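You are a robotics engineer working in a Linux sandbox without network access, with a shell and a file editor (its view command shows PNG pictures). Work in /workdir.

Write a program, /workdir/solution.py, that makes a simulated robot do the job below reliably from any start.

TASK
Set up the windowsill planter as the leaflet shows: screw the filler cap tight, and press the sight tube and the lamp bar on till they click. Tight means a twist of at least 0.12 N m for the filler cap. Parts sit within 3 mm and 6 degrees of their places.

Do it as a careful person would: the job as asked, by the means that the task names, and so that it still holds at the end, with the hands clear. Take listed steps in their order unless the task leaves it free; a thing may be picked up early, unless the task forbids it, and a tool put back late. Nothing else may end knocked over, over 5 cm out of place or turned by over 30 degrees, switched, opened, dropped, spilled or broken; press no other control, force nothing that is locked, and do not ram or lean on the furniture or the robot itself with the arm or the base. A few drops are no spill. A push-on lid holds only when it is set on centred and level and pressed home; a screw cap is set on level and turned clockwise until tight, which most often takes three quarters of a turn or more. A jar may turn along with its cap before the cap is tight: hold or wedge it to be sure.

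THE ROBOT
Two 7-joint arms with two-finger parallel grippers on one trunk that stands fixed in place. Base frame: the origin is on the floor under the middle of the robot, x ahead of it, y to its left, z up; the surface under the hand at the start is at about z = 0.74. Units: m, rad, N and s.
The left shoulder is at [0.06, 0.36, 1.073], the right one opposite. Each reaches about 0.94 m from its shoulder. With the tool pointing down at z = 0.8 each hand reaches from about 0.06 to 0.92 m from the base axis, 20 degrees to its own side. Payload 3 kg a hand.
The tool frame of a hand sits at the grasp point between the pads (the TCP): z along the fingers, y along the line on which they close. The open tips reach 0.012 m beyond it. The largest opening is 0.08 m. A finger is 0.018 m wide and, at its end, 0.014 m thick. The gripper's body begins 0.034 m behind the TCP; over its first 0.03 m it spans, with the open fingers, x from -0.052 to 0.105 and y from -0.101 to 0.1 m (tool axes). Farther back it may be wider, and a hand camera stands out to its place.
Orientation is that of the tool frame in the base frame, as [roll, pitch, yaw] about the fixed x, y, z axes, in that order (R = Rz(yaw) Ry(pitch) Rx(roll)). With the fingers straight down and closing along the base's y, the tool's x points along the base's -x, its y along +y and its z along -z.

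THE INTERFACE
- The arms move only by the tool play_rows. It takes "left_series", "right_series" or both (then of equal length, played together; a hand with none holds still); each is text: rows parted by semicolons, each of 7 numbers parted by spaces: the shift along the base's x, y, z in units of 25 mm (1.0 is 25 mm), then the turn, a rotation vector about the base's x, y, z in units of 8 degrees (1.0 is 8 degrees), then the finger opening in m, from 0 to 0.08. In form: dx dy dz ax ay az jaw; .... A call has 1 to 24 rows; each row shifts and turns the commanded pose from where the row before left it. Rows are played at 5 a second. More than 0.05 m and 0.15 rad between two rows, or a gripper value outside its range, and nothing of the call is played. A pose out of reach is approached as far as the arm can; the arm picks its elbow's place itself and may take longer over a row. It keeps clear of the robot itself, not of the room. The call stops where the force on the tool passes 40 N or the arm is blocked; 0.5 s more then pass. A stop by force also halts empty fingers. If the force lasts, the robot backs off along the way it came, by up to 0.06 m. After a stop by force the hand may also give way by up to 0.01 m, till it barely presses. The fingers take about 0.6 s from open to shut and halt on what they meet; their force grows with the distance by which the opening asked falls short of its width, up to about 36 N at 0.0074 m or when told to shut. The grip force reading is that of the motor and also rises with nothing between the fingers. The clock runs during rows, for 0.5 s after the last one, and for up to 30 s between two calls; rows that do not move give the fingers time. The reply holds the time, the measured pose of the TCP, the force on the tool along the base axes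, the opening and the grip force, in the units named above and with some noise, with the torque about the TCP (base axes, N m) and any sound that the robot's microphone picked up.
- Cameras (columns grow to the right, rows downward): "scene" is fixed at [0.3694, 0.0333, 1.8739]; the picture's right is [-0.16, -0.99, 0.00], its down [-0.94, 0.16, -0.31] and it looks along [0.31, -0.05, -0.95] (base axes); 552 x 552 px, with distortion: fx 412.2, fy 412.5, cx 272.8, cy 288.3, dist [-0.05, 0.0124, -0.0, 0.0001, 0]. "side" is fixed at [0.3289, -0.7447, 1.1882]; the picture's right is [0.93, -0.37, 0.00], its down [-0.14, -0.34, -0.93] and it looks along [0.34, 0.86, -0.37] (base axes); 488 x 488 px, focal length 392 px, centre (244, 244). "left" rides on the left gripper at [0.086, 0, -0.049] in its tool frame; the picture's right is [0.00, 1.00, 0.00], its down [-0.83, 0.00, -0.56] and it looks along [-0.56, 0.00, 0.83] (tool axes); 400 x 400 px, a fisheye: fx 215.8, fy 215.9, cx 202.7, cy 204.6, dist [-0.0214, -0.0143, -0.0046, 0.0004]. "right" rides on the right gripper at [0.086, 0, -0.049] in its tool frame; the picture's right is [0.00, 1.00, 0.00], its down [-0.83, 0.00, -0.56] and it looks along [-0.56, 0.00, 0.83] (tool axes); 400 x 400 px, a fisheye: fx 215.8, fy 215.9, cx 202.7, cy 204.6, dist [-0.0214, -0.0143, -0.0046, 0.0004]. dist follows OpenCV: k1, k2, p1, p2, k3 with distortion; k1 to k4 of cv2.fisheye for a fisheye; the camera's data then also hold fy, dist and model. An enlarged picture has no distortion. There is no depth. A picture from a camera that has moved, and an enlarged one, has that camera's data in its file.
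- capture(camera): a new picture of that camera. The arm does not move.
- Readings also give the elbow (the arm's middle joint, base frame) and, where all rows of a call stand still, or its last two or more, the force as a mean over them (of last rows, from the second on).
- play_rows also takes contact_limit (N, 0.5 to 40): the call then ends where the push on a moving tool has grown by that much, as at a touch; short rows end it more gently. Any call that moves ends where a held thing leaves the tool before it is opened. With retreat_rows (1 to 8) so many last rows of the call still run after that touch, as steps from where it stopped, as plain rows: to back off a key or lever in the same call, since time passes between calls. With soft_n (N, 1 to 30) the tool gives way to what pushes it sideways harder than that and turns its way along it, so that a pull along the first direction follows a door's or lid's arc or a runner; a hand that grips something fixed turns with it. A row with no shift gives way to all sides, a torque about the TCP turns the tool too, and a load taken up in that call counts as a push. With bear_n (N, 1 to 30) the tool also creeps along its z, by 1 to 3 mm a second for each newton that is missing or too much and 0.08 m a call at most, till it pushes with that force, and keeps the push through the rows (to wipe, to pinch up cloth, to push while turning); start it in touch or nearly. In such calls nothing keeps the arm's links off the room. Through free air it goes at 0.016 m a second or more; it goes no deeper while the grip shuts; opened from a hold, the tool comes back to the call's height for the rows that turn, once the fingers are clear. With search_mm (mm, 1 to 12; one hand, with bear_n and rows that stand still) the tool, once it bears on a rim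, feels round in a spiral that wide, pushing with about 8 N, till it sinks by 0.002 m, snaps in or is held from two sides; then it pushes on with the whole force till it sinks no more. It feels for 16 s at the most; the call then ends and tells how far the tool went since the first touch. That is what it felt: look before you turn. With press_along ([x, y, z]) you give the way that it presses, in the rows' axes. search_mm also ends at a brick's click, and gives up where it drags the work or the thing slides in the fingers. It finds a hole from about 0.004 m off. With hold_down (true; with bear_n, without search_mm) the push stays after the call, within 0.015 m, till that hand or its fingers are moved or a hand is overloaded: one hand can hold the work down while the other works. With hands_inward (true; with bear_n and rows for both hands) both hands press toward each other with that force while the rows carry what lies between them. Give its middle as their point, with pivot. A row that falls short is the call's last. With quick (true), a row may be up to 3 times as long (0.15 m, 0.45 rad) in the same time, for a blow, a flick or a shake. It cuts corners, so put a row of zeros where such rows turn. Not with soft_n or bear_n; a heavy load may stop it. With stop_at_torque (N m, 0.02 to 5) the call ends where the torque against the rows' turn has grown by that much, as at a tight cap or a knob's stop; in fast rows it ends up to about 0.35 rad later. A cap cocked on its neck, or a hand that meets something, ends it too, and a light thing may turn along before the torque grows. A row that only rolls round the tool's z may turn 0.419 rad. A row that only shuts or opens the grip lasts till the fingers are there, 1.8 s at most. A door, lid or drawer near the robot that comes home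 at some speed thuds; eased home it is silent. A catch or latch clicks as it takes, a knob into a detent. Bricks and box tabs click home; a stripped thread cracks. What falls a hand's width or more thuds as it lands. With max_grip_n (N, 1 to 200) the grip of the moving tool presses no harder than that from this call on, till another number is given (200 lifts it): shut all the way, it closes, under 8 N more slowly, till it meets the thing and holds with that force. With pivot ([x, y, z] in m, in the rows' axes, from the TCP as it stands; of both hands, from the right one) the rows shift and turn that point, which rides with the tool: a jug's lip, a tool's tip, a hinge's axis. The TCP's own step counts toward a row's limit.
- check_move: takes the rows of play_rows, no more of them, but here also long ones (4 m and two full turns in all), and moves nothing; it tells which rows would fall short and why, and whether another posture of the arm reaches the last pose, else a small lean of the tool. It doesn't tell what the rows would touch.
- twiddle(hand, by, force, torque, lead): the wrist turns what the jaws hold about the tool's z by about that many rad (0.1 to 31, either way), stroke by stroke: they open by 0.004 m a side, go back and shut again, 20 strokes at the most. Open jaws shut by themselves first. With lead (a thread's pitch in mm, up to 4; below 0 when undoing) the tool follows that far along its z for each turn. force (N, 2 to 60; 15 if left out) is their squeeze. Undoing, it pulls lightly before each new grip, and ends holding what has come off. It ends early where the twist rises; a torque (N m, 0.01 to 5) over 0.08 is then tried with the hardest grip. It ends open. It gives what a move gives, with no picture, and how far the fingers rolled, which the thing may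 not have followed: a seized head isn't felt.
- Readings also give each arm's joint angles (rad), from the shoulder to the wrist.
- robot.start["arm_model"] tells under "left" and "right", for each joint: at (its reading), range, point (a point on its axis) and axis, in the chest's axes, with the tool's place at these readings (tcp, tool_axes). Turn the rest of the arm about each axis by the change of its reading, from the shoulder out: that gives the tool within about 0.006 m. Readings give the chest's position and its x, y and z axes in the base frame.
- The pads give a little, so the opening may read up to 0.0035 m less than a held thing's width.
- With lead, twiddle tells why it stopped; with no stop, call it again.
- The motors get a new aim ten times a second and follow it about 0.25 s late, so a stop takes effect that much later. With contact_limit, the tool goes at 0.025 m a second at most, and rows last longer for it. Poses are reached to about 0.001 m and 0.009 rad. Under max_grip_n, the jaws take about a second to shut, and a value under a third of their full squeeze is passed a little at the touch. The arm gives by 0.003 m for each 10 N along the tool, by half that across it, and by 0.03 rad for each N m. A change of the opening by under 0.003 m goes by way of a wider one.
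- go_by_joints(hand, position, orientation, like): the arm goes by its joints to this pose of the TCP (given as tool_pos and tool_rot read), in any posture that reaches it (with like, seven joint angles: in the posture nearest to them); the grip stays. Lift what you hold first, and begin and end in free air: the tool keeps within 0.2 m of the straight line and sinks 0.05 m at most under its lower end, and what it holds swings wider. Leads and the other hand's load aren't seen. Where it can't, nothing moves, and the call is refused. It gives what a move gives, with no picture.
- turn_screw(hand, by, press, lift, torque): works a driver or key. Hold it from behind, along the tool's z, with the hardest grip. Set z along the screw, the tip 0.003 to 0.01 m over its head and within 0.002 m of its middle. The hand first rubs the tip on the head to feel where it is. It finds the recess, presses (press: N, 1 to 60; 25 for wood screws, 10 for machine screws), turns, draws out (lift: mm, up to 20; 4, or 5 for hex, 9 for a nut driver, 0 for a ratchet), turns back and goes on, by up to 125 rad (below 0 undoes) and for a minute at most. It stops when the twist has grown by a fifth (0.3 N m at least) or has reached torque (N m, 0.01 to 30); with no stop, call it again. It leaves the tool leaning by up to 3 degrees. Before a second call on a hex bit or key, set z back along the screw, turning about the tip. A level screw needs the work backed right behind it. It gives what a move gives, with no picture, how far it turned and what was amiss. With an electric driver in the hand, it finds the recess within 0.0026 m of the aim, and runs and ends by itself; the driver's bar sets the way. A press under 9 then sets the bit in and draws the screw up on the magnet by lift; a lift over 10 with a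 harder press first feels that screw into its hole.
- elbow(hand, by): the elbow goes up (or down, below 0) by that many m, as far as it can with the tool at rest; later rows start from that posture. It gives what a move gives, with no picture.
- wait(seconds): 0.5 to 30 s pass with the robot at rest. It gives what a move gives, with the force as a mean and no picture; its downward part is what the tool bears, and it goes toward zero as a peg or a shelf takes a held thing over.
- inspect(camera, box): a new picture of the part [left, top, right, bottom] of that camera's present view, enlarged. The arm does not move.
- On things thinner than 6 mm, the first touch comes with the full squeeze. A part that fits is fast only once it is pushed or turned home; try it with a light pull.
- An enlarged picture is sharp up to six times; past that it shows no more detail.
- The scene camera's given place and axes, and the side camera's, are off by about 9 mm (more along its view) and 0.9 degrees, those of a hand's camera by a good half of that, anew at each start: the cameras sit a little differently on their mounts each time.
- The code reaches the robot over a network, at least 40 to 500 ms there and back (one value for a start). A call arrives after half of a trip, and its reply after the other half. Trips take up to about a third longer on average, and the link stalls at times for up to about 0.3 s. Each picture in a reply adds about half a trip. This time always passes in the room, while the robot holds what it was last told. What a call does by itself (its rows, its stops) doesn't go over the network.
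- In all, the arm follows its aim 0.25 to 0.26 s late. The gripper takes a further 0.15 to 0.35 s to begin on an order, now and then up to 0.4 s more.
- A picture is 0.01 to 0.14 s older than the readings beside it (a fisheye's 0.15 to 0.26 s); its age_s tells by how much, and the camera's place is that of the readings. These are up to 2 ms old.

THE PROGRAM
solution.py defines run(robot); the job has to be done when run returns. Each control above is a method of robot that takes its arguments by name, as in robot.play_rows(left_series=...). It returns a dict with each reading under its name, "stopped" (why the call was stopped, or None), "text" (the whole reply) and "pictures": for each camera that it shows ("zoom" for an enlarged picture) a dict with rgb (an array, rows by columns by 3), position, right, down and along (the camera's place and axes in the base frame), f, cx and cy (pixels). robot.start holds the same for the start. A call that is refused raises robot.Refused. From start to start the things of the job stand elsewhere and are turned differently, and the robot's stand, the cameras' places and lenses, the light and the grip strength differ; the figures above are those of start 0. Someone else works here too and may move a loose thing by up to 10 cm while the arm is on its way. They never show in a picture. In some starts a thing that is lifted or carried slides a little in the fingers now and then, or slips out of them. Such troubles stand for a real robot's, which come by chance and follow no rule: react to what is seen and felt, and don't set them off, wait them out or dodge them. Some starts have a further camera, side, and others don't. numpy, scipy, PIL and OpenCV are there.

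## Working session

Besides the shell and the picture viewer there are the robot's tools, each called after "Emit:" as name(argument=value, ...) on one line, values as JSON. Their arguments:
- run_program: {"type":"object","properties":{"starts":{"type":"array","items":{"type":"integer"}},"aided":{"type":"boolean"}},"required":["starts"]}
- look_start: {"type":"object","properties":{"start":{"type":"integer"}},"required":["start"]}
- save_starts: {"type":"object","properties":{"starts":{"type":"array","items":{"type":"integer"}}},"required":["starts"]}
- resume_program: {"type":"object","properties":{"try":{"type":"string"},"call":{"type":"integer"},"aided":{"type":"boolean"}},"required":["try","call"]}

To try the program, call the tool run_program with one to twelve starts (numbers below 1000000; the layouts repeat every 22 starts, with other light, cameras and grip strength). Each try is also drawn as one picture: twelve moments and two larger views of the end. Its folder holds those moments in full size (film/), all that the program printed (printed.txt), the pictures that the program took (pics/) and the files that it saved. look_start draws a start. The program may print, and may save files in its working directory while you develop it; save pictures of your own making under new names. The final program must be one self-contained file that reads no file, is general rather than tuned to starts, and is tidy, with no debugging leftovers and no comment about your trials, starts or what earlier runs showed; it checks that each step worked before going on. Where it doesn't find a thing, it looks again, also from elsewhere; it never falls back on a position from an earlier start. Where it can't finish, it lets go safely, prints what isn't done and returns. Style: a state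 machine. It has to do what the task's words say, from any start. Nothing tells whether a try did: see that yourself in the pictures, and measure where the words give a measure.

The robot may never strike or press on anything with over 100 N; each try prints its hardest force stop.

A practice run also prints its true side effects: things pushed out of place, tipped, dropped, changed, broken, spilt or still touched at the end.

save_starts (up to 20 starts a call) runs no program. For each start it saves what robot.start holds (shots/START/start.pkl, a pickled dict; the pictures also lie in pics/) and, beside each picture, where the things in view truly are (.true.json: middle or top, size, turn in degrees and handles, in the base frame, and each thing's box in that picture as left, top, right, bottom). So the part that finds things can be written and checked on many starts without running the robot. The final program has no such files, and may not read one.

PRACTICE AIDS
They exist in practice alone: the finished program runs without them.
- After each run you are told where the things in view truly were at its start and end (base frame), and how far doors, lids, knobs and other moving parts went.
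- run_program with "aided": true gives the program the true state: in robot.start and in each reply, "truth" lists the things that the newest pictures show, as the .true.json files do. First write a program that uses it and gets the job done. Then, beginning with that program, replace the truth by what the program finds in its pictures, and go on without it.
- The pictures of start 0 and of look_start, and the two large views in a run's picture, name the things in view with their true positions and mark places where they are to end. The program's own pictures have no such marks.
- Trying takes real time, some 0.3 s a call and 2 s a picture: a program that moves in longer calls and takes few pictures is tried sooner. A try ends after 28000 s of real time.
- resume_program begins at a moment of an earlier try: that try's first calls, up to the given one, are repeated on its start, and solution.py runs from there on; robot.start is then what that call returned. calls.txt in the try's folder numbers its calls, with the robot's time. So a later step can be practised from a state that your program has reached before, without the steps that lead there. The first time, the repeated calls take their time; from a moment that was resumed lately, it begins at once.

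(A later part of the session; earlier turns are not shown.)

```bash
cd /workdir; cat dev/c_find.py dev/d_arm.py
```

```text
# ---------------------------------------------------------------- finding by colour

# Ranges of log(red / green), log(blue / green) and log(brightness), each against the wood's.
COLOURS = {
    "white": ((-0.25, -0.08), (0.14, 0.33), (-0.25, 2)),
    "red": ((0.42, 2), (-0.02, 0.5), (-1.5, 1)),
    "orange": ((0.13, 0.48), (-0.7, -0.02), (-0.8, 0.6)),
    "green": ((-0.8, -0.35), (-0.3, 0.1), (-1.2, -0.1)),
    "leaf": ((-0.62, -0.28), (-0.45, -0.01), (-0.38, 0.7)),
    "dark": ((-0.27, 0.07), (0.06, 0.36), (-3, -0.36)),
    "yellow": ((-0.18, 0.04), (-0.5, -0.16), (-0.8, 0.4)),
    "wood": ((-0.08, 0.12), (-0.12, 0.1), (-0.7, 0.6)),
    "blue": ((-0.52, -0.27), (0.35, 0.65), (-0.7, 0.5)),
}
LEAFLET_SLOPE = np.radians(60)
HALF_TURN = upright(0, 0, 0, np.pi)


def patch_of_table(x, y, half):
    """The corners of a square on the table."""
    return np.array(list(itertools.product((x - half, x + half), (y - half, y + half), [TABLE])))


def wood_colour(views):
    colours = np.vstack([view.smooth[::4, ::4].reshape(-1, 3) for view in views])
    red, green, blue = np.log(colours + 8).T
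    woody = (abs(red - green - 0.26) < 0.18) & (abs(blue - green + 0.35) < 0.2) & (green > 4)
    return np.median(colours[woody] if woody.any() else colours, axis=0)


def colour_shares(colours, wood, name):
    """How well each colour belongs to the named class, from 0 to 1."""
    red, green, blue = np.moveaxis(np.log((colours + 8) / (wood + 8)), -1, 0)
    traits = red - green, blue - green, (red + green + blue) / 3
    if name == "clear":
        near = 1 - np.hypot(traits[0] + 0.22, traits[1] - 0.27) / 0.55
        rough = cv2.blur(np.abs(traits[2] - cv2.blur(traits[2], (11, 11))), (11, 11))
        return 2 * np.prod(np.clip([near, 2 - np.abs(traits[2] - 0.02) / 0.17, 2 - rough / 0.05], 0, 1), axis=0)
    inside = np.min([np.minimum(trait - low, high - trait) for trait, (low, high) in zip(traits, COLOURS[name])], 0)
    return np.clip(0.5 + inside / 0.06, 0, 1)


class Overhead(View):
    """Pictures from one place, redrawn as if the camera looked straight down on a part of the table."""

    def __init__(self, views, wood, low, high, grain=0.0015):
        eye = views[0].camera.p
        xs, ys = (np.arange(high[i], low[i], -grain) for i in (0, 1))
        ground = np.stack(np.broadcast_arrays(xs[:, None], ys[None], TABLE), -1)
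        rgb = np.full(ground.shape, wood, np.float32)
        self.covered = np.zeros(ground.shape[:2], bool)
        for view in views:
            seen = view.visible(ground, 0.008)
            rgb[seen] = sample(view.rgb, view.project(ground))[seen]
            self.covered |= seen
        super().__init__(dict(rgb=rgb, position=eye, right=(0, -1, 0), down=(-1, 0, 0), along=-UP,
                              f=(eye[2] - TABLE) / grain,
                              cx=(ys[0] - eye[1]) / grain + 0.5, cy=(xs[0] - eye[0]) / grain + 0.5))
        self.wood, self.ground, self.grain, self.shares = wood, ground, grain, {}

    def share(self, colour):
        if colour not in self.shares:
            self.shares[colour] = colour_shares(self.rgb, self.wood, colour).astype(np.float32)
        return self.shares[colour]

    def bare(self, points):
        """Whether nothing but wood is seen under and around some points."""
        outward = unit((points - points.mean(0)) * (1, 1, 0))
        flat = np.vstack([points + margin * outward for margin in (0, 0.015, 0.03)]) * (1, 1, 0) + TABLE * UP
        return sample(self.share("wood") * self.covered, self.project(flat)[None]).mean() > 0.95

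    def layer(self, colour, z, coarse):
        """A colour class as it would lie at height z, on every coarse-th point of the ground."""
        share = cv2.blur(self.share(colour), (coarse | 1, coarse | 1))
        return sample(share, self.project(self.ground[::coarse, ::coarse] + (z - TABLE) * UP))

    def response(self, solids, rest, coarse):
        """For each ground point, how well the colours say that the shape rests there like that."""
        grain = self.grain * coarse
        reach = max(np.abs(rest.out(solid.points)[:, :2]).max() for solid in solids)
        band = int(round((0.007 + 0.06 * reach) / grain))
        middle = int(reach / grain) + band + 2
        stencil = np.zeros((2 * middle + 1,) * 2, np.uint8)
        colours = sorted({solid.colour for solid in solids} & {"clear", *COLOURS})
        heights = {colour: [] for colour in colours}
        marks = {None: 99, "hole": 0, **{colour: mark for mark, colour in enumerate(colours, 1)}}
        for solid in sorted(solids, key=lambda solid: ((solid.colour == "hole") - (solid.colour is None), solid.high)):
            points = rest.out(solid.points)
            hull = cv2.convexHull(np.int32(16 * (middle - points[:, 1::-1] / grain)))
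            cv2.fillConvexPoly(stencil, hull, marks.get(solid.colour, 0), shift=4)
            heights.get(solid.colour, []).append(points[:, 2].mean())
        answers = []
        for colour in colours:
            inner = np.float32(stencil == marks[colour])
            outer = cv2.dilate(inner, cv2.getStructuringElement(cv2.MORPH_ELLIPSE, (2 * band + 1,) * 2)) - inner
            outer[stencil == marks[None]] = 0
            if inner.any() and (colour != "clear" or len(colours) == 1):
                answers.append(cv2.filter2D(self.layer(colour, np.mean(heights[colour]), coarse), -1,
                                            inner / inner.sum() - outer / outer.sum()))
        return np.mean(answers, 0)

    def search(self, kind, rests, allowed=lambda frame: True, count=6):
        """The likeliest places of a shape, best first, as (worth, frame)."""
        solids = SHAPES[kind]
        span = max(solid.half.max() for solid in solids if solid.colour)
        coarse = 4 if span > 0.05 else 1
        answers = np.array([self.response(solids, rest, coarse) for rest in rests])
        ground = self.ground[::coarse, ::coarse] * (1, 1, 0)
        rim = int(0.02 / self.grain / coarse)
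        best = np.pad(answers.max(0)[rim:-rim, rim:-rim], rim)
        peaks = np.argwhere((best == cv2.dilate(best, np.ones((9, 9)))) & (best > 0.12))
        clutter = cv2.blur(np.linalg.norm(self.edge_field(1), axis=2), (41, 41)) if kind == "tube" else 0 * best
        slack, swivel = 0.008 + 0.08 * span, 0.09 * (len(rests) > 1)
        found = []
        for row, column in sorted(peaks.tolist(), key=lambda peak: -best[tuple(peak)])[:200]:
            frame = rests[answers[:, row, column].argmax()].moved(ground[row, column])
            if len(found) < count and allowed(frame):
                guesses = [frame, frame @ HALF_TURN] if kind in ("tank", "deck") else [frame]
                frame, edges = max((match(self, solids, guess, freedoms(guess, x=slack, y=slack, yaw=swivel))
                                    for guess in guesses), key=lambda answer: answer[1])
                found.append((edges + best[row, column] - 1.2 * max(clutter[row, column] - 0.5, 0), frame))
        return sorted(found, key=lambda entry: -entry[0])


def standing(kind):
    """The ways in which a shape may stand on the table, at the base frame's origin."""
    if kind == "leaflet":
        return [Frame(TABLE * UP, about_z(yaw - np.pi / 2) @ turn((LEAFLET_SLOPE, 0, 0))) for yaw in (-0.1, 0, 0.1)]
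    whole = {"tank": 2, "deck": 2, "bar": 2, "yellow tray": 1, "blue tray": 1}.get(kind, 0.01) * np.pi
    return [upright(0, 0, TABLE + 0.002, yaw) for yaw in np.arange(0, whole, np.pi / 20)]


@dataclass(eq=False)
class Thing:
    kind: str
    frame: Frame

    @property
    def skin(self):
        return self.frame.out(SKIN[self.kind])

    def near(self, point, margin):
        """Whether a point lies over or under the thing, or within a margin of that."""
        hull = cv2.convexHull(self.skin[:, :2].astype(np.float32))
        return cv2.pointPolygonTest(hull, (float(point[0]), float(point[1])), True) > -margin


# In the order of searching: the plainest things first.
SCENERY = ("leaflet", "yellow tray", "blue tray")
PARTS = ("deck", "bar", "pot", "float", "cap", "dome", "seedling", "post", "tube")
SOUGHT = PARTS[:2] + SCENERY + PARTS[2:]


def recognise(overhead, wanted, known, refuted=()):
    """Finds so many things of each kind where none of the known ones stands.

    A refuted thing is one that a closer look did not confirm; its place counts for less.
    """
    things = list(known)

    def free(frame):
        standing_there = (thing for thing in things if thing.kind in PARTS + ("tank", "leaflet"))
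        return frame.p[0] < 1.02 and not any(thing.near(frame.p, 0.008) for thing in standing_there)

    for kind in (kind for kind in SOUGHT if wanted[kind]):
        count, allowed = wanted[kind], free if "tray" not in kind else lambda frame: True
        places = overhead.search(kind, standing(kind), allowed, 25 if kind in ("tube", "post") else 3 * count + 2)
        doubts = [thing.frame.p for thing in refuted if thing.kind == kind]
        places = [(worth - 0.4 * sum(norm(frame.p - doubt) < 0.025 for doubt in doubts), frame) for worth, frame in places]
        for worth, frame in sorted(places, key=lambda place: -place[0]):
            if count and worth > 0.9 and allowed(frame):
                things.append(Thing(kind, frame))
                count -= 1
    return things[len(known):]

# ---------------------------------------------------------------- arms

CAMERA_AT = vec(0.086, 0, -0.049)
CAMERA_ALONG = vec(-0.562, 0, 0.827)
UPPER_ARM, FOREARM = np.hypot(0.316, 0.0825), np.hypot(0.384, 0.0825)
WRIST_BACK, WRIST_ASIDE = 0.2075, 0.088


@dataclass
class Pose:
    """A tool frame with its heading counted through whole turns, as the wrist winds."""
    frame: Frame
    heading: float

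    @staticmethod
    def of(frame, near):
        return Pose(frame, near + wrap(frame.yaw - near))

    @staticmethod
    def at(point, heading, lean=0.0):
        return Pose(Frame(np.array(point, float), tool_axes(heading, lean)), heading)

    @property
    def p(self):
        return self.frame.p

    def moved(self, shift):
        return Pose(self.frame.moved(shift), self.heading)

    def raised(self, height):
        return self.moved(height * UP)

    def level(self, z):
        return self.raised(z - self.p[2])

    def toward(self, goal, share):
        start, end = (about_z(-pose.heading) @ pose.frame.R for pose in (self, goal))
        heading = self.heading + share * (goal.heading - self.heading)
        axes = about_z(heading) @ turn(share * turn_of(end @ start.T)) @ start
        return Pose(Frame(self.p + share * (goal.p - self.p), axes), heading)

    def steps_to(self, goal, shift, angle):
        start, end = (about_z(-pose.heading) @ pose.frame.R for pose in (self, goal))
        swing = np.hypot(goal.heading - self.heading, 1.4 * norm(turn_of(end @ start.T)))
        count = int(np.ceil(max(norm(goal.p - self.p) / shift, swing / angle, 1e-9)))
        return [self.toward(goal, (i + 1) / count) for i in range(count)]


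def row_between(start, end, jaw):
    numbers = [*(end.p - start.p) / 0.025,
               *turn_of(end.frame.R @ start.frame.R.T) / np.radians(8), jaw]
    return " ".join(f"{number:.6f}" for number in numbers)


def read_frame(reply, hand):
    roll, pitch, yaw = reply[hand + "_tool_rot"]
    return Frame(vec(*reply[hand + "_tool_pos"]),
                 about_z(yaw) @ turn((0, pitch, 0)) @ turn((roll, 0, 0)))


class Arm:
    """One arm: keeps the commanded pose, plays paths and knows what it can reach."""

    def __init__(self, robot, name):
        self.robot, self.name = robot, name
        self.side = 1 if name == "left" else -1
        model = robot.start["arm_model"][name]
        self.shoulder = vec(*robot.start["chest position"]) + model["point"][0]
        self.limits = np.array(model["range"])
        self.reply, self.heard = robot.start, ""
        self.aim = self.pose
        self.jaw = min(self.width, 0.08)
        self.mount, self.wood, self.mishaps = np.zeros(6), None, []
        self.lens = View(robot.start["pictures"][name])
        self.eye = self.aim.frame.inverse() @ self.lens.given
        self.home = Pose.at((0.29, 0.57 * self.side, 1.05), 0.3 * self.side)

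    @property
    def pose(self):
        frame = read_frame(self.reply, self.name)
        return Pose.of(frame, self.bearing(frame.p) + self.side * self.reply[self.name + "_joint angles"][6])

    @property
    def width(self):
        return self.reply[self.name + "_grip_width"]

    @property
    def force(self):
        return vec(*self.reply[self.name + "_ft_force"])

    @property
    def moment(self):
        return vec(*self.reply[self.name + "_moment"])

    def bearing(self, point):
        return float(np.arctan2(*(point - self.shoulder)[1::-1]))

    def windings(self, frame):
        """The poses, whole turns of the wrist apart, that might give a tool frame."""
        neutral = self.bearing(frame.p) + self.side * self.limits[6].mean()
        first = Pose.of(frame, neutral)
        other = Pose(frame, first.heading - np.sign(first.heading - neutral) * 2 * np.pi)
        return [first] + [other] * int(abs(other.heading - neutral) < 3.5)

    def posture(self, poses):
        """Elbow-up posture for each pose: (room to the nearest limit, elbow, wrist).

        The room is in metres of stretch; a radian of a joint counts as a tenth of a metre.
        """
        point = np.array([pose.p for pose in poses])
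        axes = np.array([pose.frame.R for pose in poses])
        heading = np.array([pose.heading for pose in poses])
        along = axes[:, :, 2]
        flange = point - WRIST_BACK * along - self.shoulder
        aside = unit(np.cross(along, np.cross(UP, flange)))
        for _ in range(12):
            wrist = flange - WRIST_ASIDE * aside
            far = np.linalg.norm(wrist, axis=1)
            ahead = unit(wrist * (1, 1, 0))
            span = np.clip(far, 0.1, UPPER_ARM + FOREARM - 1e-4)
            rise = np.arcsin(wrist[:, 2] / far)
            upper = rise + np.arccos((UPPER_ARM**2 + span**2 - FOREARM**2) / (2 * UPPER_ARM * span))
            fore = rise - np.arccos((FOREARM**2 + span**2 - UPPER_ARM**2) / (2 * FOREARM * span)) - 0.212
            forearm = ahead * np.cos(fore)[:, None] + UP * np.sin(fore)[:, None]
            left = np.cross(UP, ahead)
            hinge = np.cross(forearm, along) + 1e-3 * left
            hinge = unit(hinge * np.sign(np.sum(hinge * left, 1))[:, None])
            wanted = unit(np.cross(along, hinge))
            unsettled = np.linalg.norm(wanted - aside, axis=1)
            aside = unit(aside + wanted)
        roll = np.arccos(np.clip(np.sum(hinge * left, 1), -1, 1))
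        bend = np.arctan2(np.sum(forearm * aside, 1), np.sum(forearm * along, 1))
        twist = np.arctan2(np.sum(axes[:, :, 1] * -aside, 1), np.sum(axes[:, :, 0] * -aside, 1))
        winding = heading - np.arctan2(ahead[:, 1], ahead[:, 0])
        twist = (winding + wrap(twist - winding)) * self.side
        angles = np.min([twist - self.limits[6, 0] - 0.15, self.limits[6, 1] - twist - 0.15,
                         self.limits[1, 1] - (np.pi / 2 - upper - 0.255) - 0.02, bend + 0.3,
                         1.3 - roll, 0.3 - 3 * unsettled], axis=0)
        other_hand = np.linalg.norm((point - self.home.p * (1, -1, 1))[:, :2], axis=1) - 0.27
        room = np.min([UPPER_ARM + FOREARM - far, far - 0.21, 0.1 * angles, other_hand], axis=0)
        elbow = UPPER_ARM * (ahead * np.cos(upper)[:, None] + UP * np.sin(upper)[:, None])
        return room, elbow + self.shoulder, wrist + self.shoulder

    def play(self, poses, **options):
        """Plays a row for each pose. Gives False where the arm stopped or fell short."""
        for first in range(0, len(poses), 24):
            path = [self.aim] + poses[first:first + 24]
            rows = ";".join(row_between(a, b, self.jaw) for a, b in zip(path, path[1:]))
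            self.reply = self.robot.play_rows(**{self.name + "_series": rows}, **options)
            self.heard += str(self.reply.get("heard", ""))
            self.aim = path[-1]
            if self.reply["stopped"] or "out of reach" in self.reply["text"]:
                self.aim = self.pose
                return False
        return True

    def go(self, *goals, speed=0.2, swing=0.7, rest=0, **options):
        """Straight through the goals at that speed, then so many rows at rest."""
        poses = [self.aim]
        for goal in goals:
            poses += poses[-1].steps_to(goal, speed / 5, swing / 5)
        return self.play(poses[1:] + poses[-1:] * rest, **options)

    def move(self, *goals, **options):
        """The same, on a way that has to be free."""
        if not self.go(*goals, **options):
            raise Trouble(self.reply["stopped"] or "a pose was out of reach")

    def settle(self, goal, point=np.zeros(3), tolerance=0.0015):
        """Goes to a goal nearby and corrects the aim till a point that rides with the tool is in its place."""
        aim = goal
        for _ in range(3):
            self.move(aim, speed=0.025, swing=0.4, rest=1, contact_limit=8)
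            here = self.pose.frame
            miss = (here.out(point) - goal.frame.out(point)) * (1, 1, 0.6)
            if norm(miss) < tolerance and norm(here.R - goal.frame.R) < 0.02:
                break
            aim = aim.toward(Pose.of(goal.frame @ here.inverse() @ aim.frame, goal.heading), 0.8)
        self.aim = goal

    def bear(self, force):
        """Creeps down or up till the tool presses on what is under it with about that force."""
        for _ in range(10):
            missing = force - self.force[2]
            if abs(missing) < 1.3 + 0.1 * force:
                break
            self.move(self.aim.raised(-np.clip(0.00045 * missing, -0.004, 0.003)), rest=1)

    def set_jaw(self, width):
        self.jaw = float(np.clip(width, 0, 0.08))
        self.play([self.aim])

    def screens(self, tool):
        """The hand itself, as what hides a part of its camera's picture."""
        return [(solid, tool @ BACKWARD) for solid in finger_blocks(round(1000 * self.width)) + HAND_BODY]

    def imagine(self, pose):
        """The view that the hand camera would have from a pose."""
        view = copy.copy(self.lens)
        view.camera, view.screens = (pose.frame @ self.eye).nudged(self.mount), self.screens(pose.frame)
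        return view

    def look(self, points=None):
        """The hand camera's whole picture, or an enlarged one of some points that lie close together."""
        box = None if points is None else self.imagine(self.pose).box(points, 14)
        if box and box[2] - box[0] < 250:
            picture = self.robot.inspect(camera=self.name, box=box)["pictures"]["zoom"]
        else:
            picture = self.robot.capture(camera=self.name)["pictures"][self.name]
        view = View({**picture, "position": self.pose.frame.out(self.eye.p)}, self.mount)
        view.screens = self.screens(self.pose.frame)
        return view
```

```bash
cd /workdir; cat dev/e_plan.py dev/t_trace.py; cat tmp/fits.py tmp/odd.py
```

```text
# ---------------------------------------------------------------- planning

@dataclass(frozen=True)
class Handling:
    """How a kind of part is held and seated; lengths in mm."""
    width: float            # between the pads
    tip: float              # the fingertips' height over its foot
    entry: float            # how far over its seat it may first meet something
    shown: float = 0        # the height from which it can be seen once seated
    push: float = 3         # the force that seats it, N
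    click: float = 0        # the force that then makes it click, N
    at: tuple = (0, 0)      # where it is held
    peeks: tuple = ((0, 0, 40),)    # the shifts in the tank's frame, best first, that show the camera its seat
    spins: tuple = ()       # the headings, in quarter turns, at which it can be held; any if none is given


HANDLING = {
    "float": Handling(11.7, 55, 57, shown=57),
    "deck": Handling(12, 12.4, 25, push=4, at=FIN, spins=(0, 2),
                     peeks=((0, -170, 90), (0, -140, 60), (0, -200, 150), (0, -80, 20))),
    "cap": Handling(35, 4, 6),
    "tube": Handling(30, 28, 21, push=4, click=9),
    "pot": Handling(46.7, 33.8, 33, shown=32.7),
    "seedling": Handling(30.5, 40.7, 40, shown=39),
    "dome": Handling(14.7, 54.2, 40),
    "post": Handling(15.8, 166, 50, shown=62, push=4, spins=(0, 1, 2, 3)),
    "bar": Handling(22, 2.5, 14, click=7, at=LAMP_BLOCK, spins=(1, 3), peeks=((50, 0, 10), (-50, 0, 10))),
}
LEANS = (0, 0.17, -0.25, 0.33, 0.5, -0.5, 0.7, -0.75, 0.88)
JAW_PLAYS = (14, 7)
LIFT, HOVER, CARRY_HEIGHT = 0.048, 0.012, TABLE + 0.09
GOOD_PLAN, POOR_PLAN = 2.0, 1.5


def grasp_of(kind, spin, lean):
    """The tool's frame in that of the part that it holds."""
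    how = HANDLING[kind]
    reach = 12.3 * np.cos(lean) + 9 * abs(np.sin(lean))
    short = max(12.3 * abs(np.sin(lean)) - 9 * np.cos(lean) + 2, 0) * np.sign(lean)
    return Frame((vec(*how.at, how.tip + reach) + about_z(spin)[:, 0] * short) / 1000, tool_axes(spin, lean))


def spins_of(kind, frame):
    if HANDLING[kind].spins:
        return np.pi / 2 * vec(*HANDLING[kind].spins)
    if frame.tilt < 0.15:
        return np.radians(np.arange(0, 360, 10))
    return np.arctan2(frame.R[2, 1], frame.R[2, 0]) + vec(0, np.pi)


def gap_between(points, solids, frame):
    local = frame.into(points)
    return min(solid.distance(local).min(initial=1.0) for solid in solids)


def lowest(solids, frame):
    return min(frame.out(solid.points)[:, 2].min() for solid in solids)


class Space:
    """The things on the table as a cloud of points that the arms keep clear of."""

    def __init__(self, things):
        self.points = np.vstack([np.zeros((0, 3))] + [thing.skin for thing in things])

    def around(self, point, radius, floor=0.0):
        points = self.points[self.points[:, 2] > floor]
        return points[np.linalg.norm(points - point, axis=1) < radius]

    def arm_gap(self, pose, elbow, wrist):
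        """The clearance of all but the fingers."""
        back = pose.frame @ BACKWARD
        body = HAND_BODY + [HAND_CAMERA]
        gaps = [gap_between(self.around(back.out((0, 0, 0.07)), 0.16), body, back), lowest(body, back) - TABLE - 0.008]
        joints = back.out((0, 0, 0.13)), back.out((0, 0, WRIST_BACK + 0.02)), wrist, elbow
        high = self.points[self.points[:, 2] > min(joint[2] for joint in joints) - 0.09]
        for start, end, radius in zip(joints, joints[1:], (0.047, 0.056, 0.06)):
            share = np.clip((high - start) @ (end - start) / norm(end - start) ** 2, 0, 1)
            gaps.append(np.linalg.norm(high - start - share[:, None] * (end - start), axis=1).min(initial=1.0) - radius)
        return min(gaps)

    def finger_gap(self, pose, opening, downward=False):
        """The fingers' clearance; on the way down, what stays under their tips does not count."""
        back, fingers = pose.frame @ BACKWARD, finger_blocks(round(opening))
        return gap_between(self.around(pose.p, 0.1, downward * lowest(fingers, back)), fingers, back)

    def free(self, arm, poses, margin, opening, load=None):
        """Whether the arm reaches all these poses and clears everything by a margin, with its load."""
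        room, elbows, wrists = arm.posture(poses)
        if room.min() < 0.002:
            return False
        for pose, elbow, wrist in zip(poses, elbows, wrists):
            if min(self.finger_gap(pose, opening), self.arm_gap(pose, elbow, wrist)) < margin:
                return False
            if load and gap_between(self.around(pose.p, 0.24), BULK[load.kind], pose.frame @ load.frame) < margin:
                return False
        return True

    def route(self, arm, start, goal, opening, load=None):
        """Poses to go through: up, across as low as is safe, and down. None if there is no free way."""
        hanging = [pose.p[2] - lowest(BULK[load.kind], pose.frame @ load.frame) if load else 0.04
                   for pose in (start, start.toward(goal, 0.5), goal)]
        floor = max(start.p[2], goal.p[2], CARRY_HEIGHT + max(hanging))
        for margin, rise, back in itertools.product((0.018, 0.006), np.arange(0, 0.3, 0.025), (0, 0.05, 0.12)):
            first, last = (pose.level(floor + rise).moved(back * unit((arm.shoulder - pose.p) * (1, 1, 0)))
                           for pose in (start, goal))
            ends = start.steps_to(first, 0.02, 1) + last.steps_to(goal, 0.02, 1)[:-1]
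            if (self.free(arm, [first] + first.steps_to(last, 0.03, 0.25), margin, opening, load)
                    and (self.free(arm, ends, 0.003, opening, load) if back else arm.posture(ends)[0].min() > 0)):
                return [first, last, goal]
        return None

    def vantage(self, arm, point, heading, lean, distance, margin=0.03):
        """A pose whose camera looks at a point, drawn back and up as far as need be; None if there is none."""
        axes = tool_axes(heading, lean)
        ideal = Pose(Frame(point - axes @ (CAMERA_AT + distance * CAMERA_ALONG), axes), heading)
        inward = unit((arm.shoulder - ideal.p) * (1, 1, 0))
        for back, rise in sorted(itertools.product(np.arange(0, 0.25, 0.03), np.arange(0, 0.16, 0.03)), key=sum):
            pose = ideal.moved(back * inward + rise * UP)
            if arm.posture([pose])[0][0] > 0.015 and self.free(arm, [pose], margin, 80):
                return pose
        return None

    def holds(self, arm, kind, frame, lean, opening, lift):
        """The ways to hold a part that stands in a frame, as (worth, spin, pose)."""
        options = [(spin, pose) for spin in spins_of(kind, frame)
                   for pose in arm.windings(frame @ grasp_of(kind, spin, lean))]
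        poses = [pose for _, pose in options]
        room, elbows, wrists = arm.posture(poses)
        room = np.minimum(room, arm.posture([pose.raised(lift) for pose in poses])[0])
        own, found = Space([Thing(kind, frame)]), []
        for index in np.flatnonzero(room > 0.004):
            spin, pose = options[index]
            gap = self.finger_gap(pose, opening, downward=True)
            for space in (self, own):
                if gap > 0.002:
                    gap = min(gap, space.arm_gap(pose, elbows[index], wrists[index]) + 0.004 * (space is own) - 0.002)
            if gap > 0.002:
                worth = min(gap / 0.012, 1) + 20 * min(room[index], 0.03) - 0.03 * abs(pose.heading - arm.bearing(pose.p))
                failures = sum(norm((pose.p - tried.p)[:2]) < 0.02 and abs(pose.heading - tried.heading) < 0.6
                               for tried in arm.mishaps)
                found.append((worth - 0.4 * failures, spin, pose))
        return found


@dataclass
class Plan:
    """One hand takes a part at the pick pose and lets go of it at the place pose."""
    worth: float
    arm: Arm
    part: Thing
    pick: Pose
    place: Pose
    opening: float
    purpose: str = "seat"

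    def __post_init__(self):
        self.load = Thing(self.part.kind, self.pick.frame.inverse() @ self.part.frame)
        self.goal = self.place.frame @ self.load.frame

    @property
    def hover(self):
        return self.place.raised(HANDLING[self.part.kind].entry / 1000 + HOVER)


def plan_move(arms, part, goal, others):
    """The best plan to bring a part to a goal frame among other things, or None."""
    space, how, best = Space(others), HANDLING[part.kind], None
    for play, lean, (rank, arm) in itertools.product(JAW_PLAYS, LEANS, enumerate(arms)):
        cost, opening = abs(lean) + 0.15 * rank + 0.13 * (JAW_PLAYS[0] - play), how.width + play
        if best and best.worth > 3.1 - cost:
            continue
        picks = space.holds(arm, part.kind, part.frame, lean, opening, LIFT)
        places = space.holds(arm, part.kind, goal, lean, opening, how.entry / 1000 + HOVER) if picks else []
        plans = [Plan(first + second - cost - 0.01 * abs(place.heading - pick.heading), arm, part, pick, place, opening)
                 for (first, spin, pick), (second, other_spin, place) in itertools.product(picks, places)
                 if spin == other_spin or part.kind not in ("deck", "bar")]
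        for plan in sorted(plans, key=lambda plan: -plan.worth)[:2]:
            if (not best or plan.worth > best.worth) and space.route(
                    arm, plan.pick.raised(LIFT), plan.hover, how.width, plan.load):
                best = plan
    return best


def free_spots(part, others, overhead):
    """Frames on bare table at which a part could wait, the roomiest and handiest first."""
    points = Space([thing for thing in others if "tray" not in thing.kind]).points
    rims = Space([thing for thing in others if "tray" in thing.kind]).points
    yaws = (0, -np.pi / 2, np.pi / 2, np.pi) if part.kind in ("deck", "bar") else (0,)
    spots = []
    for x, y, yaw in itertools.product(np.arange(0.36, 0.7, 0.05), np.arange(-0.5, 0.65, 0.05), yaws):
        frame = upright(x, y, TABLE, yaw)
        if overhead.bare(frame.out(SKIN[part.kind])) and gap_between(rims, BULK[part.kind], frame) > 0.03:
            room = gap_between(points[::3] * (1, 1, 0) + TABLE * UP, BULK[part.kind], frame)
            if room > 0.04:
                spots.append((min(room, 0.14) - 0.1 * norm(frame.p - part.frame.p), frame))
    return [frame for _, frame in sorted(spots, key=lambda spot: -spot[0])]


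def plan_relay(arms, part, goal, others, overhead):
    """A plan to set a part down where a better plan can take it on to its goal."""
    spots = free_spots(part, others, overhead)
    spots = sorted(spots[:max(len(spots) // 2, 8)], key=lambda spot: norm(spot.p - goal.p) + norm(spot.p - part.frame.p))
    for spot in spots[:8]:
        first = plan_move(arms, part, spot, others)
        if not first and not HANDLING[part.kind].spins:
            return None
        second = first and plan_move(arms, Thing(part.kind, spot), goal, others)
        if second and second.worth > GOOD_PLAN:
            return replace(first, purpose="aside")
    return None


def plan_clearing(arms, part, goal, others, loose, overhead):
    """A plan to move aside a loose neighbour that keeps the hand from a part or from its goal."""
    def nearness(thing):
        return min(np.linalg.norm(thing.skin - frame.p - 0.12 * UP, axis=1).min() for frame in (part.frame, goal))

    for blocker in sorted((thing for thing in loose if thing is not part), key=nearness)[:3]:
        rest = [thing for thing in others if thing is not blocker]
        if plan_move(arms, part, goal, rest) or plan_relay(arms, part, goal, rest, overhead):
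            for spot in free_spots(blocker, rest + [part], overhead)[:8]:
                after = rest + [Thing(blocker.kind, spot)]
                plan = plan_move(arms, blocker, spot, rest + [part])
                if plan and (plan_move(arms, part, goal, after) or plan_relay(arms, part, goal, after, overhead)):
                    return replace(plan, purpose="aside")
    return None


def plan_drag(arms, part, goal, things, planter):
    """A plan to slide the planter, by its deck, a little way from a part that stands too close to it."""
    deck = next(thing for thing in planter if thing.kind == "deck")
    rest = [thing for thing in things if thing not in planter + [part]]
    for way in (0.018, 0.03):
        shift = -way * np.sign(deck.frame.into(part.frame.p)[1]) * deck.frame.R[:, 1]
        after = [Thing(thing.kind, thing.frame.moved(shift)) for thing in planter]
        if plan_move(arms, part, goal.moved(shift), rest + after):
            plan = plan_move(arms, deck, deck.frame.moved(shift), [thing for thing in things if thing is not deck])
            return plan and replace(plan, purpose="drag")
    return None


def plan_step(arms, parts, goal, things, loose, overhead):
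    """The next move toward getting one of some like parts to a goal: direct if that is easy, else by a detour."""
    def others(part):
        return [thing for thing in things if thing is not part]

    best = None
    for part in parts:
        plan = plan_move(arms, part, goal, others(part))
        if plan and (not best or plan.worth > best.worth):
            best = plan
        if best and best.worth > GOOD_PLAN:
            return best
    for part in parts:
        plan = plan_relay(arms, part, goal, others(part), overhead)
        if plan and plan.worth > (best.worth + 0.3 if best else 0):
            best = plan
    if not best or best.worth < POOR_PLAN:
        for part in parts:
            plan = plan_clearing(arms, part, goal, others(part), loose, overhead)
            if plan:
                return plan
    return best


# ================= development trace (never part of the final program)
import builtins, os, pickle, signal, sys, time, traceback
np.set_printoptions(suppress=True, precision=1, linewidth=200)
_T = dict(job=None, truth=[], pic=0, fits=[])
def log(*a):
    with open('log.txt', 'a') as f: builtins.print(*a, file=f)
def print(*a):
    builtins.print(*a); log('PRINT', *a)
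def _late(*_):
    log('WATCHDOG', [f.name for f in traceback.extract_stack()][-14:]); pickle.dump(_T['fits'], open('fits.pkl', 'wb')); os._exit(3)
signal.signal(signal.SIGALRM, _late); signal.alarm(WATCHDOG if 'WATCHDOG' in globals() else 3000)

class _Robot:
    def __init__(self, robot): self._r = robot; self.start = robot.start; self.Refused = robot.Refused; self.n = 0; self.t = 0
    def __getattr__(self, name):
        def call(**k):
            w = time.time(); r = getattr(self._r, name)(**k); self.n += 1; self.t = r.get('time_s', self.t)
            h = 'right' if 'right_series' in k else 'left' if 'left_series' in k else _T['job'].arm.name
            with open('calls.log', 'a') as out:
                head = (self.n, '%.1f real %.1f' % (self.t, time.time() - w), '<'.join([f.name for f in traceback.extract_stack(limit=6)][-3::-1]))
                if h + '_tool_rot' in r:
                    f = read_frame(r, h)
                    builtins.print(*head, h[0], 'rows', k.get(h + '_series', '').count(';') + 1, np.round(1000 * f.p, 1), 'h %.2f' % f.yaw, 'F', vec(*r[h + '_ft_force']), 'M', r[h + '_moment'], 'w %.1f' % (1000 * r[h + '_grip_width']), r.get('stopped') or '', r.get('heard') or '', file=out)
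                else: builtins.print(*head, name, file=out)
            if r.get('pictures'):
                _T['truth'] = r.get('truth', []); _T['pic'] = self.n
            if h + '_tool_rot' in r and (r.get('stopped') or r.get('heard') or 'out of reach' in r['text']):
                a = _T['job'].arm
                log('     #%d' % self.n, (r.get('stopped') or '').split('): ')[-1][:70], r.get('heard') or '', 'REACH' * ('out of reach' in r['text']), 'F', vec(*r[a.name + '_ft_force']), 'z%.4f' % r[a.name + '_tool_pos'][2])
            return r
        return call

_view_init = View.__init__
def _init(self, picture, mount=np.zeros(6)):
    _view_init(self, picture, mount); self.number, self.truth = _T['pic'], _T['truth']
    self.meta = {k: v for k, v in picture.items() if k != 'rgb'}; self.mount = mount.copy()
View.__init__ = _init

_KIND = {id(v): k for k, v in SHAPES.items()}; _KIND[id(DECKED)] = 'tank'
def _error(kind, frame, truth):
    pts = frame.out(np.vstack([s.points for s in SHAPES[kind] if s.colour]))
    own = np.vstack([s.points for s in BULK[kind]] + [[(0, 0, 0)]]); mid = frame.out((own.min(0) + own.max(0)) / 2)
    ts = [t for t in truth if t['name'].split()[-1] == kind]
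    if not ts: return ''
    t = min(ts, key=lambda t: norm(mid - t['centre']))
    e = 1000 * (mid - t['centre'])
    return 'err %s tilt %.1f/%d' % (e, np.degrees(frame.tilt), t['tilt']) + (' yaw %.1f' % np.degrees(wrap(frame.yaw - np.radians(t['yaw']), np.pi / 2)) if kind in ('tank', 'deck', 'bar', 'post') else '')
_locate = locate
def locate(views, solids, frame, ways, slack):
    out, support = _locate(views, solids, frame, ways, slack)
    who = sys._getframe(1).f_code.co_name
    if who == 'measure': who = sys._getframe(2).f_code.co_name
    if who == 'confirm': who = 'c_' + sys._getframe(3).f_code.co_name
    kind = _KIND.get(id(solids)) or getattr(sys._getframe(1).f_locals.get('part'), 'kind', 'tank')
    if who != '<listcomp>' and who != 'fit_mount': log('   fit %-12s %-8s #%s sup %.2f n%s moved %s' % (who, kind, [v.number for v in views], support, [len(outline(v, solids, out)[0]) for v in views], 1000 * (out.p - frame.p)), _error(kind, out, views[0].truth))
    P = lambda f: (f.p, f.R); S = lambda s: dict(s.__dict__, points=None)
    _T['fits'].append(dict(who=who, kind=kind, views=[dict(number=v.number, meta=v.meta, mount=v.mount, truth=v.truth, screens=[(S(s), P(f)) for s, f in v.screens]) for v in views], solids=[S(s) for s in solids], frame=P(frame), ways=ways, slack=slack, out=P(out), support=support))
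    return out, support

def _traced(name):
    inner = getattr(Job, name)
    def state(self):
        if name not in ('approach', 'release', 'lower', 'check'): log('%s t=%.0f #%d cpu %.0f' % (name, self.robot.t, self.robot.n, time.process_time()), self.steps[0].kind if self.steps else '')
        try: nxt = inner(self)
        except Exception as e:
            log('  EXC', repr(e), [f.name + ':%d' % f.lineno for f in traceback.extract_tb(e.__traceback__)[1:]]); raise
        p = self.plan
        if name in ('choose', 'approach') and p and nxt:
            log('  plan %s %s worth %.2f at %.3f,%.3f h %.2f lean %.2f -> h %.2f %s' % (p.part.kind, p.arm.name, p.worth, *p.part.frame.p[:2], p.pick.heading, -np.arcsin((about_z(-p.pick.heading) @ p.pick.frame.R)[0, 2]), p.place.heading, 'open %d ' % p.opening + ('' if p.purpose == 'seat' else p.purpose.upper() + ' %.2f,%.2f' % tuple(p.goal.p[:2]))))
        if name == 'survey': log('  found', ' '.join('%s(%.2f,%.2f)' % (t.kind[:4], *t.frame.p[:2]) for t in self.bench.things))
        if name == 'calibrate': log('  mount', self.arm.name, 1000 * self.arm.mount, 'drift', 1000 * self.bench.drift, _error('tank', self.bench.tank.frame, _T['truth']))
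        if name == 'pick': log('  width %.1f' % (1000 * self.arm.width))
        return nxt
    setattr(Job, name, state)
for _n in STATES if 'STATES' in globals() else 'survey calibrate choose approach pick align lower set_aside drag release check tighten recover search scout finish'.split():
    if hasattr(Job, _n): _traced(_n)
_settle = Arm.settle
def _settled(self, goal, point=np.zeros(3), tolerance=0.0015):
    n = self.robot.n; _settle(self, goal, point, tolerance)
    with open('calls.log', 'a') as out: builtins.print('   settled in', self.robot.n - n, 'goal', np.round(1000 * goal.p, 1), 'err', 1000 * (self.pose.frame.out(point) - goal.frame.out(point)), 'rot', 1000 * turn_of(self.pose.frame.R @ goal.frame.R.T), file=out)
Arm.settle = _settled
_see_held = Job.see_held
def _seen_held(self, view):
    was = self.held.frame; _see_held(self, view); log('   held moved', 1000 * (self.held.frame.p - was.p), 'turn %.1f' % np.degrees(norm(turn_of(self.held.frame.R @ was.R.T))), 'w %.1f' % (1000 * self.arm.width), _error(self.held.kind, self.carried.frame, view.truth))
Job.see_held = _seen_held
_sink = Job.sink
def _sunk(self, target):
    short = _sink(self, target); log('  sink short %.1f try %d off %s F %s' % (1000 * short, self.attempt, 1000 * (self.carried.frame.p - target.p)[:2], self.arm.force)); return short
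Job.sink = _sunk
_snug = Job.snug
def _snugged(self):
    h = self.arm.aim.heading; ok = _snug(self); log('  snug', ok, 'by %.3f' % (h - self.arm.aim.heading), 'F', self.arm.force, 'Mz %.2f' % self.arm.moment[2], 'z %.4f' % self.arm.pose.p[2]); return ok
Job.snug = _snugged

def run(robot):
    robot = _Robot(robot); job = _T['job'] = Job(robot)
    try: job.run()
    finally:
        pickle.dump(_T['fits'], open('fits.pkl', 'wb'))
        T = robot.capture(camera='scene').get('truth', [])
        log('END t=%.0f calls %d cpu %.0f' % (robot.t, robot.n, time.process_time()))
from lib import *
def solid(d):
    s=Solid(d['colour'],1000*d['half'],1000*d['corner'],1000*d['profile'],1000*d['at']); return s
@functools.cache
def index(run):
    calls=[int(l.split()[0]) for l in open(f'runs/{run}/calls.log') if l.split()[-1] in('capture','inspect')]
    files=[f for f in sorted(glob.glob(f'runs/{run}/pics/*.png'),key=lambda f:int(os.path.basename(f).split('_')[0])) if '/000_' not in f]
    if len(calls)!=len(files): print('count differs',run,len(calls),len(files))
    return dict(zip(calls,files))
def picture(run,number): return index(run)[number]
def view(run,v,mount=None):
    p=dict(v['meta']); p['rgb']=cv2.imread(picture(run,v['number']))[:,:,::-1].copy()
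    V=View(p,v['mount'] if mount is None else mount); V.screens=[(solid(s),Frame(*f)) for s,f in v['screens']]; V.truth=v['truth']; V.number=v['number']; return V
def fits(run): return pickle.load(open(f'runs/{run}/fits.pkl','rb'))
def get(run,number,who=None,kind=None):
    for f in fits(run):
        if f['views'][0]['number']==number and (not who or f['who']==who) and (not kind or f['kind']==kind):
            return [view(run,v) for v in f['views']],[solid(s) for s in f['solids']],Frame(*f['frame']),f['ways'],f['slack'],Frame(*f['out']),f
def nearest(truth,kind,p): return min([t for t in truth if kind_of(t)==kind],key=lambda t:norm((vec(*t['centre'])-p)[:2]))
def sheet(ims,cols,out='tmp/m1.png',size=400):
    ims=[cv2.resize(i,(size,size),interpolation=cv2.INTER_AREA) for i in ims]; ims+=[np.zeros_like(ims[0])]*(-len(ims)%cols)
    cv2.imwrite(out,np.vstack([np.hstack(ims[i:i+cols]) for i in range(0,len(ims),cols)]))
import sys, re, glob
# prints the unusual lines of run logs
for d in sys.argv[1:]:
    print('==', d); last=None; seen={}
    for l in open(d+'/log.txt'):
        l=l.rstrip(); show=False
        m=re.match(r'(\w+) t=(\d+) #(\d+)',l)
        if m: last=m.group(0)
        if l.startswith('   fit'):
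            sup=float(re.search(r'sup ([\d.]+)',l).group(1)); e=re.search(r'err \[([^\]]*)\]',l)
            e=[float(x) for x in e.group(1).split()] if e else [0,0,0]
            big=max(abs(e[0]),abs(e[1]))
            if 'refresh' in l: show = False
            else: show = sup<0.62 or big>2.6 or abs(e[2])>3.5
        elif 'EXC' in l or 'WATCHDOG' in l or 'REACH' in l or 'ASIDE' in l or 'DRAG' in l or 'END' in l or 'thud' in l or 'left the' in l or 'passed its' in l: show=True
        elif 'sink short' in l: show=float(l.split()[2])>3
        elif 'snug' in l: show='False' in l
        elif l.startswith('PRINT') and 'Setback' not in l: show=True
        if show:
            key=re.sub(r'[-\d.]+','',l)[:45].replace(' ',''); seen[key]=seen.get(key,0)+1
            if seen[key]<=2: print('[%s]'%last, re.sub(r'\s+',' ',l)[:175])
```

```bash
cd /workdir; for s in 68 69 72 74; do echo "=== $s"; grep -n -m1 "EXC" runs/025_start$s/log.txt; n=$(grep -n -m1 "EXC" runs/025_start$s/log.txt | cut -d: -f1); sed -n "$((n-14)),$((n+3))p" runs/025_start$s/log.txt | cut -c1-200; done
```

```text
=== 68
43:  EXC Trouble('the deck has left the fingers') ['pick:1510', 'feel_held:1379']
   held moved [ 0.2 -0.4 -0.1] turn 0.4 w 11.6 err [ 0.4 -0.9 -0.4] tilt 0.4/0
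   fit measure_tank tank     #[56, 58] sup 0.62 n[111, 127] moved [-0.1 -0.1  0.3] err [-1.4 -0.1  0.8] tilt 0.0/0 yaw -0.5
     #62 the force on the tool changed by as much as was asked; the commanded p   F [0.1 0.1 0.7] z0.8116
  sink short -0.7 try 0 off [0.6 0.7] F [0.1 0.1 0.7]
   fit see_seated   float    #[65] sup 0.84 n[263] moved [0.5 1.4 0.4] err [0.1 0.8 0.3] tilt 0.4/0
   fit measure_tank tank     #[67] sup 0.97 n[162] moved [1.1 0.4 0.9] err [-0.3  0.4  1.4] tilt 0.0/0 yaw 0.1
choose t=191 #67 cpu 40 deck
  plan deck left worth 3.14 at 0.669,0.466 h 0.00 lean -0.00 -> h -1.57 open 26 
   fit refresh      pot      #[69] sup 0.89 n[75] moved [-0.1 -5.7 -5.2] err [ 2.5 -3.3 -8.5] tilt 0.0/0
   fit refresh      cap      #[69] sup 0.83 n[58] moved [-0.3 -0.7  0. ] err [-0.1  0.4 -1.3] tilt 0.0/0
   fit c_refresh    deck     #[69] sup 0.92 n[160] moved [-1.9 -2.3  1.5] err [-0.2  0.3 -0.5] tilt 0.0/0 yaw 0.0
  plan deck left worth 3.14 at 0.667,0.463 h 0.00 lean -0.00 -> h -1.57 open 26 
pick t=196 #69 cpu 41 deck
   fit c_pick       deck     #[71, 69] sup 0.80 n[110, 160] moved [ 0.   0.1 -0.4] err [-0.1  0.4 -0.9] tilt 0.0/0 yaw 0.0
  EXC Trouble('the deck has left the fingers') ['pick:1510', 'feel_held:1379']
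PRINT Setback: the deck has left the fingers
recover t=211 #77 cpu 41 deck
survey t=215 #79 cpu 41 deck
=== 69
79:  EXC Trouble('the tube has left the fingers') ['pick:1510', 'feel_held:1379']
  plan cap left worth 3.19 at 0.787,0.190 h -0.52 lean -0.00 -> h -0.68 open 49 
tighten t=255 #105 cpu 44 tube
   fit measure_tank tank     #[107] sup 0.83 n[75] moved [ 1.1 -0.8 -0.7] err [-0.3 -1.  -0.2] tilt 0.0/0 yaw -0.7
     #178 the torque grew by the amount asked; the commanded pose is now the mea   F [ 0.  -0.5  0.9] z0.8233
  snug True by 0.084 F [-3.6  2.6 15.1] Mz 0.22 z 0.8231
   fit see_seated   cap      #[195] sup 1.00 n[266] moved [-0.4 -0.4  1.1] err [-0.1  0.1  1.1] tilt 0.1/0
   fit measure_tank tank     #[197] sup 0.97 n[111] moved [ 0.2 -1.  -1.1] err [-0.1 -0.  -0.6] tilt 0.0/0 yaw -0.6
choose t=434 #197 cpu 47 tube
  plan tube left worth 3.20 at 0.465,0.140 h -0.52 lean -0.00 -> h -0.32 open 44 
   fit refresh      pot      #[199] sup 1.00 n[85] moved [0.5 2.2 2.3] err [ 1.4  0.4 -1.4] tilt 0.0/0
   fit c_refresh    tube     #[199] sup 0.87 n[100] moved [-1.4 -2.7 -2.5] err [ 0.7 -0.5 -0.5] tilt 0.0/0
  plan tube left worth 3.20 at 0.464,0.137 h -0.52 lean -0.00 -> h -0.32 open 44 
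pick t=440 #199 cpu 48 tube
   fit c_pick       tube     #[201, 199] sup 0.96 n[264, 100] moved [-0.3  0.3  0.2] err [ 0.4 -0.3 -0.3] tilt 0.0/0
  EXC Trouble('the tube has left the fingers') ['pick:1510', 'feel_held:1379']
PRINT Setback: the tube has left the fingers
recover t=453 #206 cpu 48 tube
survey t=456 #208 cpu 48 tube
=== 72
131:  EXC Trouble('the pot is not where it was') ['pick:1498', 'confirm:1255']
   fit measure_tank tank     #[264] sup 0.95 n[59] moved [ 0.6  0.2 -0.2] err [0.5 0.2 0.3] tilt 0.0/0 yaw -0.2
   fit see_held     pot      #[266] sup 1.00 n[117] moved [ 0.4 -0.3  0. ] err [0.1 0.6 0.9] tilt 0.7/1
   held moved [-0.3  0.4 -0.1] turn 0.4 w 45.3 err [0.1 0.6 0.9] tilt 0.7/1
   fit measure_tank tank     #[264, 266] sup 0.93 n[59, 23] moved [ 0.1 -0.  -0.2] err [0.5 0.2 0.3] tilt 0.0/0 yaw -0.1
     #270 the force on the tool changed by as much as was asked; the commanded p   F [0.2 0.  0.3] z0.8219
  sink short 0.5 try 0 off [-0.3  0.7] F [0.2 0.  0.3]
   fit see_seated   pot      #[273] sup 0.54 n[266] moved [ 0.4  1.8 -1.2] err [ 0.7  1.7 -1. ] tilt 0.2/0
choose t=502 #273 cpu 61 pot
  plan pot left worth 3.17 at 0.525,0.207 h -0.35 lean -0.00 -> h -1.21 open 60 
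   fit refresh      seedling #[275] sup 1.00 n[74] moved [ 0.4 -1.4 -0.4] err [-0.  -1.6 -0.3] tilt 0.0/0
   fit c_refresh    pot      #[275] sup 1.00 n[124] moved [-0.2  0.1 -0.2] err [-0.9  0.1  0.3] tilt 0.0/0
  plan pot left worth 3.17 at 0.525,0.207 h -0.35 lean -0.00 -> h -1.21 open 60 
pick t=507 #275 cpu 62 pot
   fit c_pick       pot      #[277, 275] sup 0.52 n[149, 124] moved [ 0. -0. -0.] err [-50.9  83.1   0.3] tilt 0.0/0
  EXC Trouble('the pot is not where it was') ['pick:1498', 'confirm:1255']
PRINT Setback: the pot is not where it was
recover t=510 #277 cpu 63 pot
survey t=512 #278 cpu 63 pot
=== 74
42:  EXC Trouble('stopped in row 24 (left hand): the held thing left the tool; the commanded pose is now the measured one') ['align:1553', 'travel:1369', 'move:819']
     #63 the force on the tool changed by as much as was asked; the commanded p   F [ 0.   0.5 -0.9] z0.8128
  sink short 0.5 try 0 off [-0.2 -1.5] F [ 0.   0.5 -0.9]
   fit see_seated   float    #[66] sup 0.83 n[263] moved [-0.2  0.1  1.2] err [0.3 1.1 1.1] tilt 0.2/0
   fit measure_tank tank     #[68] sup 0.94 n[171] moved [-0.8 -0.   1. ] err [-0.1  0.   1.5] tilt 0.0/0 yaw 0.1
choose t=191 #68 cpu 39 deck
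  plan deck left worth 3.14 at 0.656,0.533 h 0.01 lean -0.00 -> h -1.57 open 26 
   fit refresh      pot      #[70] sup 0.92 n[78] moved [ 0.7 -1.1 -3. ] err [ 0.8 -1.3 -3.8] tilt 0.0/0
   fit c_refresh    deck     #[70] sup 0.91 n[162] moved [ 0.2  0.2 -0. ] err [ 0.8 -0.1 -0.3] tilt 0.0/0 yaw -0.2
  plan deck left worth 3.14 at 0.656,0.533 h 0.01 lean -0.00 -> h -1.57 open 26 
pick t=196 #70 cpu 40 deck
   fit c_pick       deck     #[72, 70] sup 0.90 n[112, 162] moved [-0.   0.1 -0.3] err [ 0.7 -0.1 -0.6] tilt 0.0/0 yaw -0.2
  width 11.8
align t=213 #78 cpu 41 deck
     #79 the held thing left the tool; the commanded pose is now the measured o   F [-0.3  0.1  0.2] z0.9464
  EXC Trouble('stopped in row 24 (left hand): the held thing left the tool; the commanded pose is now the measured one') ['align:1553', 'travel:1369', 'move:819']
PRINT Setback: stopped in row 24 (left hand): the held thing left the tool; the commanded pose is now the measured one
recover t=219 #79 cpu 41 deck
survey t=222 #81 cpu 41 deck
```

```bash
cd /workdir; grep -n "EXC" runs/025_start{68,69,72,74,76}/log.txt | cut -c1-220 | awk -F: '{k=$1; c[k]++; if (c[k]<=6) print}'
```

```text
runs/025_start68/log.txt:43:  EXC Trouble('the deck has left the fingers') ['pick:1510', 'feel_held:1379']
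runs/025_start68/log.txt:65:  EXC Trouble("stopped in row 9 (left hand): the force on the tool changed by as much as was asked; the commanded pose now lies on the row's line, as far along as the tool got") ['pick:1501', 
runs/025_start68/log.txt:97:  EXC Trouble('stopped in row 7 (left hand): the held thing left the tool; the commanded pose is now the measured one') ['align:1553', 'travel:1369', 'move:819']
runs/025_start68/log.txt:111:  EXC Trouble('no hand can get at the deck') ['choose:1473']
runs/025_start68/log.txt:125:  EXC Trouble('no hand can get at the deck') ['choose:1473']
runs/025_start68/log.txt:139:  EXC Trouble('no hand can get at the deck') ['choose:1473']
runs/025_start69/log.txt:79:  EXC Trouble('the tube has left the fingers') ['pick:1510', 'feel_held:1379']
runs/025_start69/log.txt:94:  EXC Trouble('the tube is not where it was') ['approach:1483', 'refresh:1266', 'confirm:1255']
runs/025_start69/log.txt:108:  EXC Trouble('the tube is not where it was') ['approach:1483', 'refresh:1266', 'confirm:1255']
runs/025_start69/log.txt:125:  EXC Trouble('the tube is not where it was') ['approach:1483', 'refresh:1266', 'confirm:1255']
runs/025_start69/log.txt:139:  EXC Trouble('no tube is to be seen') ['choose:1467']
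runs/025_start69/log.txt:153:  EXC Trouble('no tube is to be seen') ['choose:1467']
runs/025_start72/log.txt:131:  EXC Trouble('the pot is not where it was') ['pick:1498', 'confirm:1255']
runs/025_start72/log.txt:297:  EXC Trouble("stopped in row 3 (right hand): the force on the tool changed by as much as was asked; the commanded pose now lies on the row's line, as far along as the tool got") ['lower:1579
runs/025_start72/log.txt:308:  EXC Trouble('the post is not where it was') ['scout:1454', 'refresh:1266', 'confirm:1255']
runs/025_start72/log.txt:318:  EXC Trouble('no post is to be seen') ['choose:1467']
runs/025_start72/log.txt:328:  EXC Trouble('no post is to be seen') ['choose:1467']
runs/025_start72/log.txt:338:  EXC Trouble('no post is to be seen') ['choose:1467']
runs/025_start74/log.txt:42:  EXC Trouble('stopped in row 24 (left hand): the held thing left the tool; the commanded pose is now the measured one') ['align:1553', 'travel:1369', 'move:819']
runs/025_start74/log.txt:61:  EXC Trouble('no hand can get at the deck') ['choose:1473']
runs/025_start74/log.txt:80:  EXC Trouble('no hand can get at the deck') ['choose:1473']
runs/025_start74/log.txt:99:  EXC Trouble('no hand can get at the deck') ['choose:1473']
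runs/025_start74/log.txt:118:  EXC Trouble('no hand can get at the deck') ['choose:1473']
runs/025_start74/log.txt:137:  EXC Trouble('no hand can get at the deck') ['choose:1473']
runs/025_start76/log.txt:254:  EXC Trouble('the bar is not where it was') ['pick:1498', 'confirm:1255']
runs/025_start76/log.txt:280:  EXC Trouble('the bar is not seen in its seat') ['check:1649']
runs/025_start76/log.txt:291:  EXC Trouble('no bar is to be seen') ['choose:1467']
runs/025_start76/log.txt:301:  EXC Trouble('no bar is to be seen') ['choose:1467']
runs/025_start76/log.txt:312:  EXC Trouble('no bar is to be seen') ['choose:1467']
runs/025_start76/log.txt:323:  EXC Trouble('no bar is to be seen') ['choose:1467']
```

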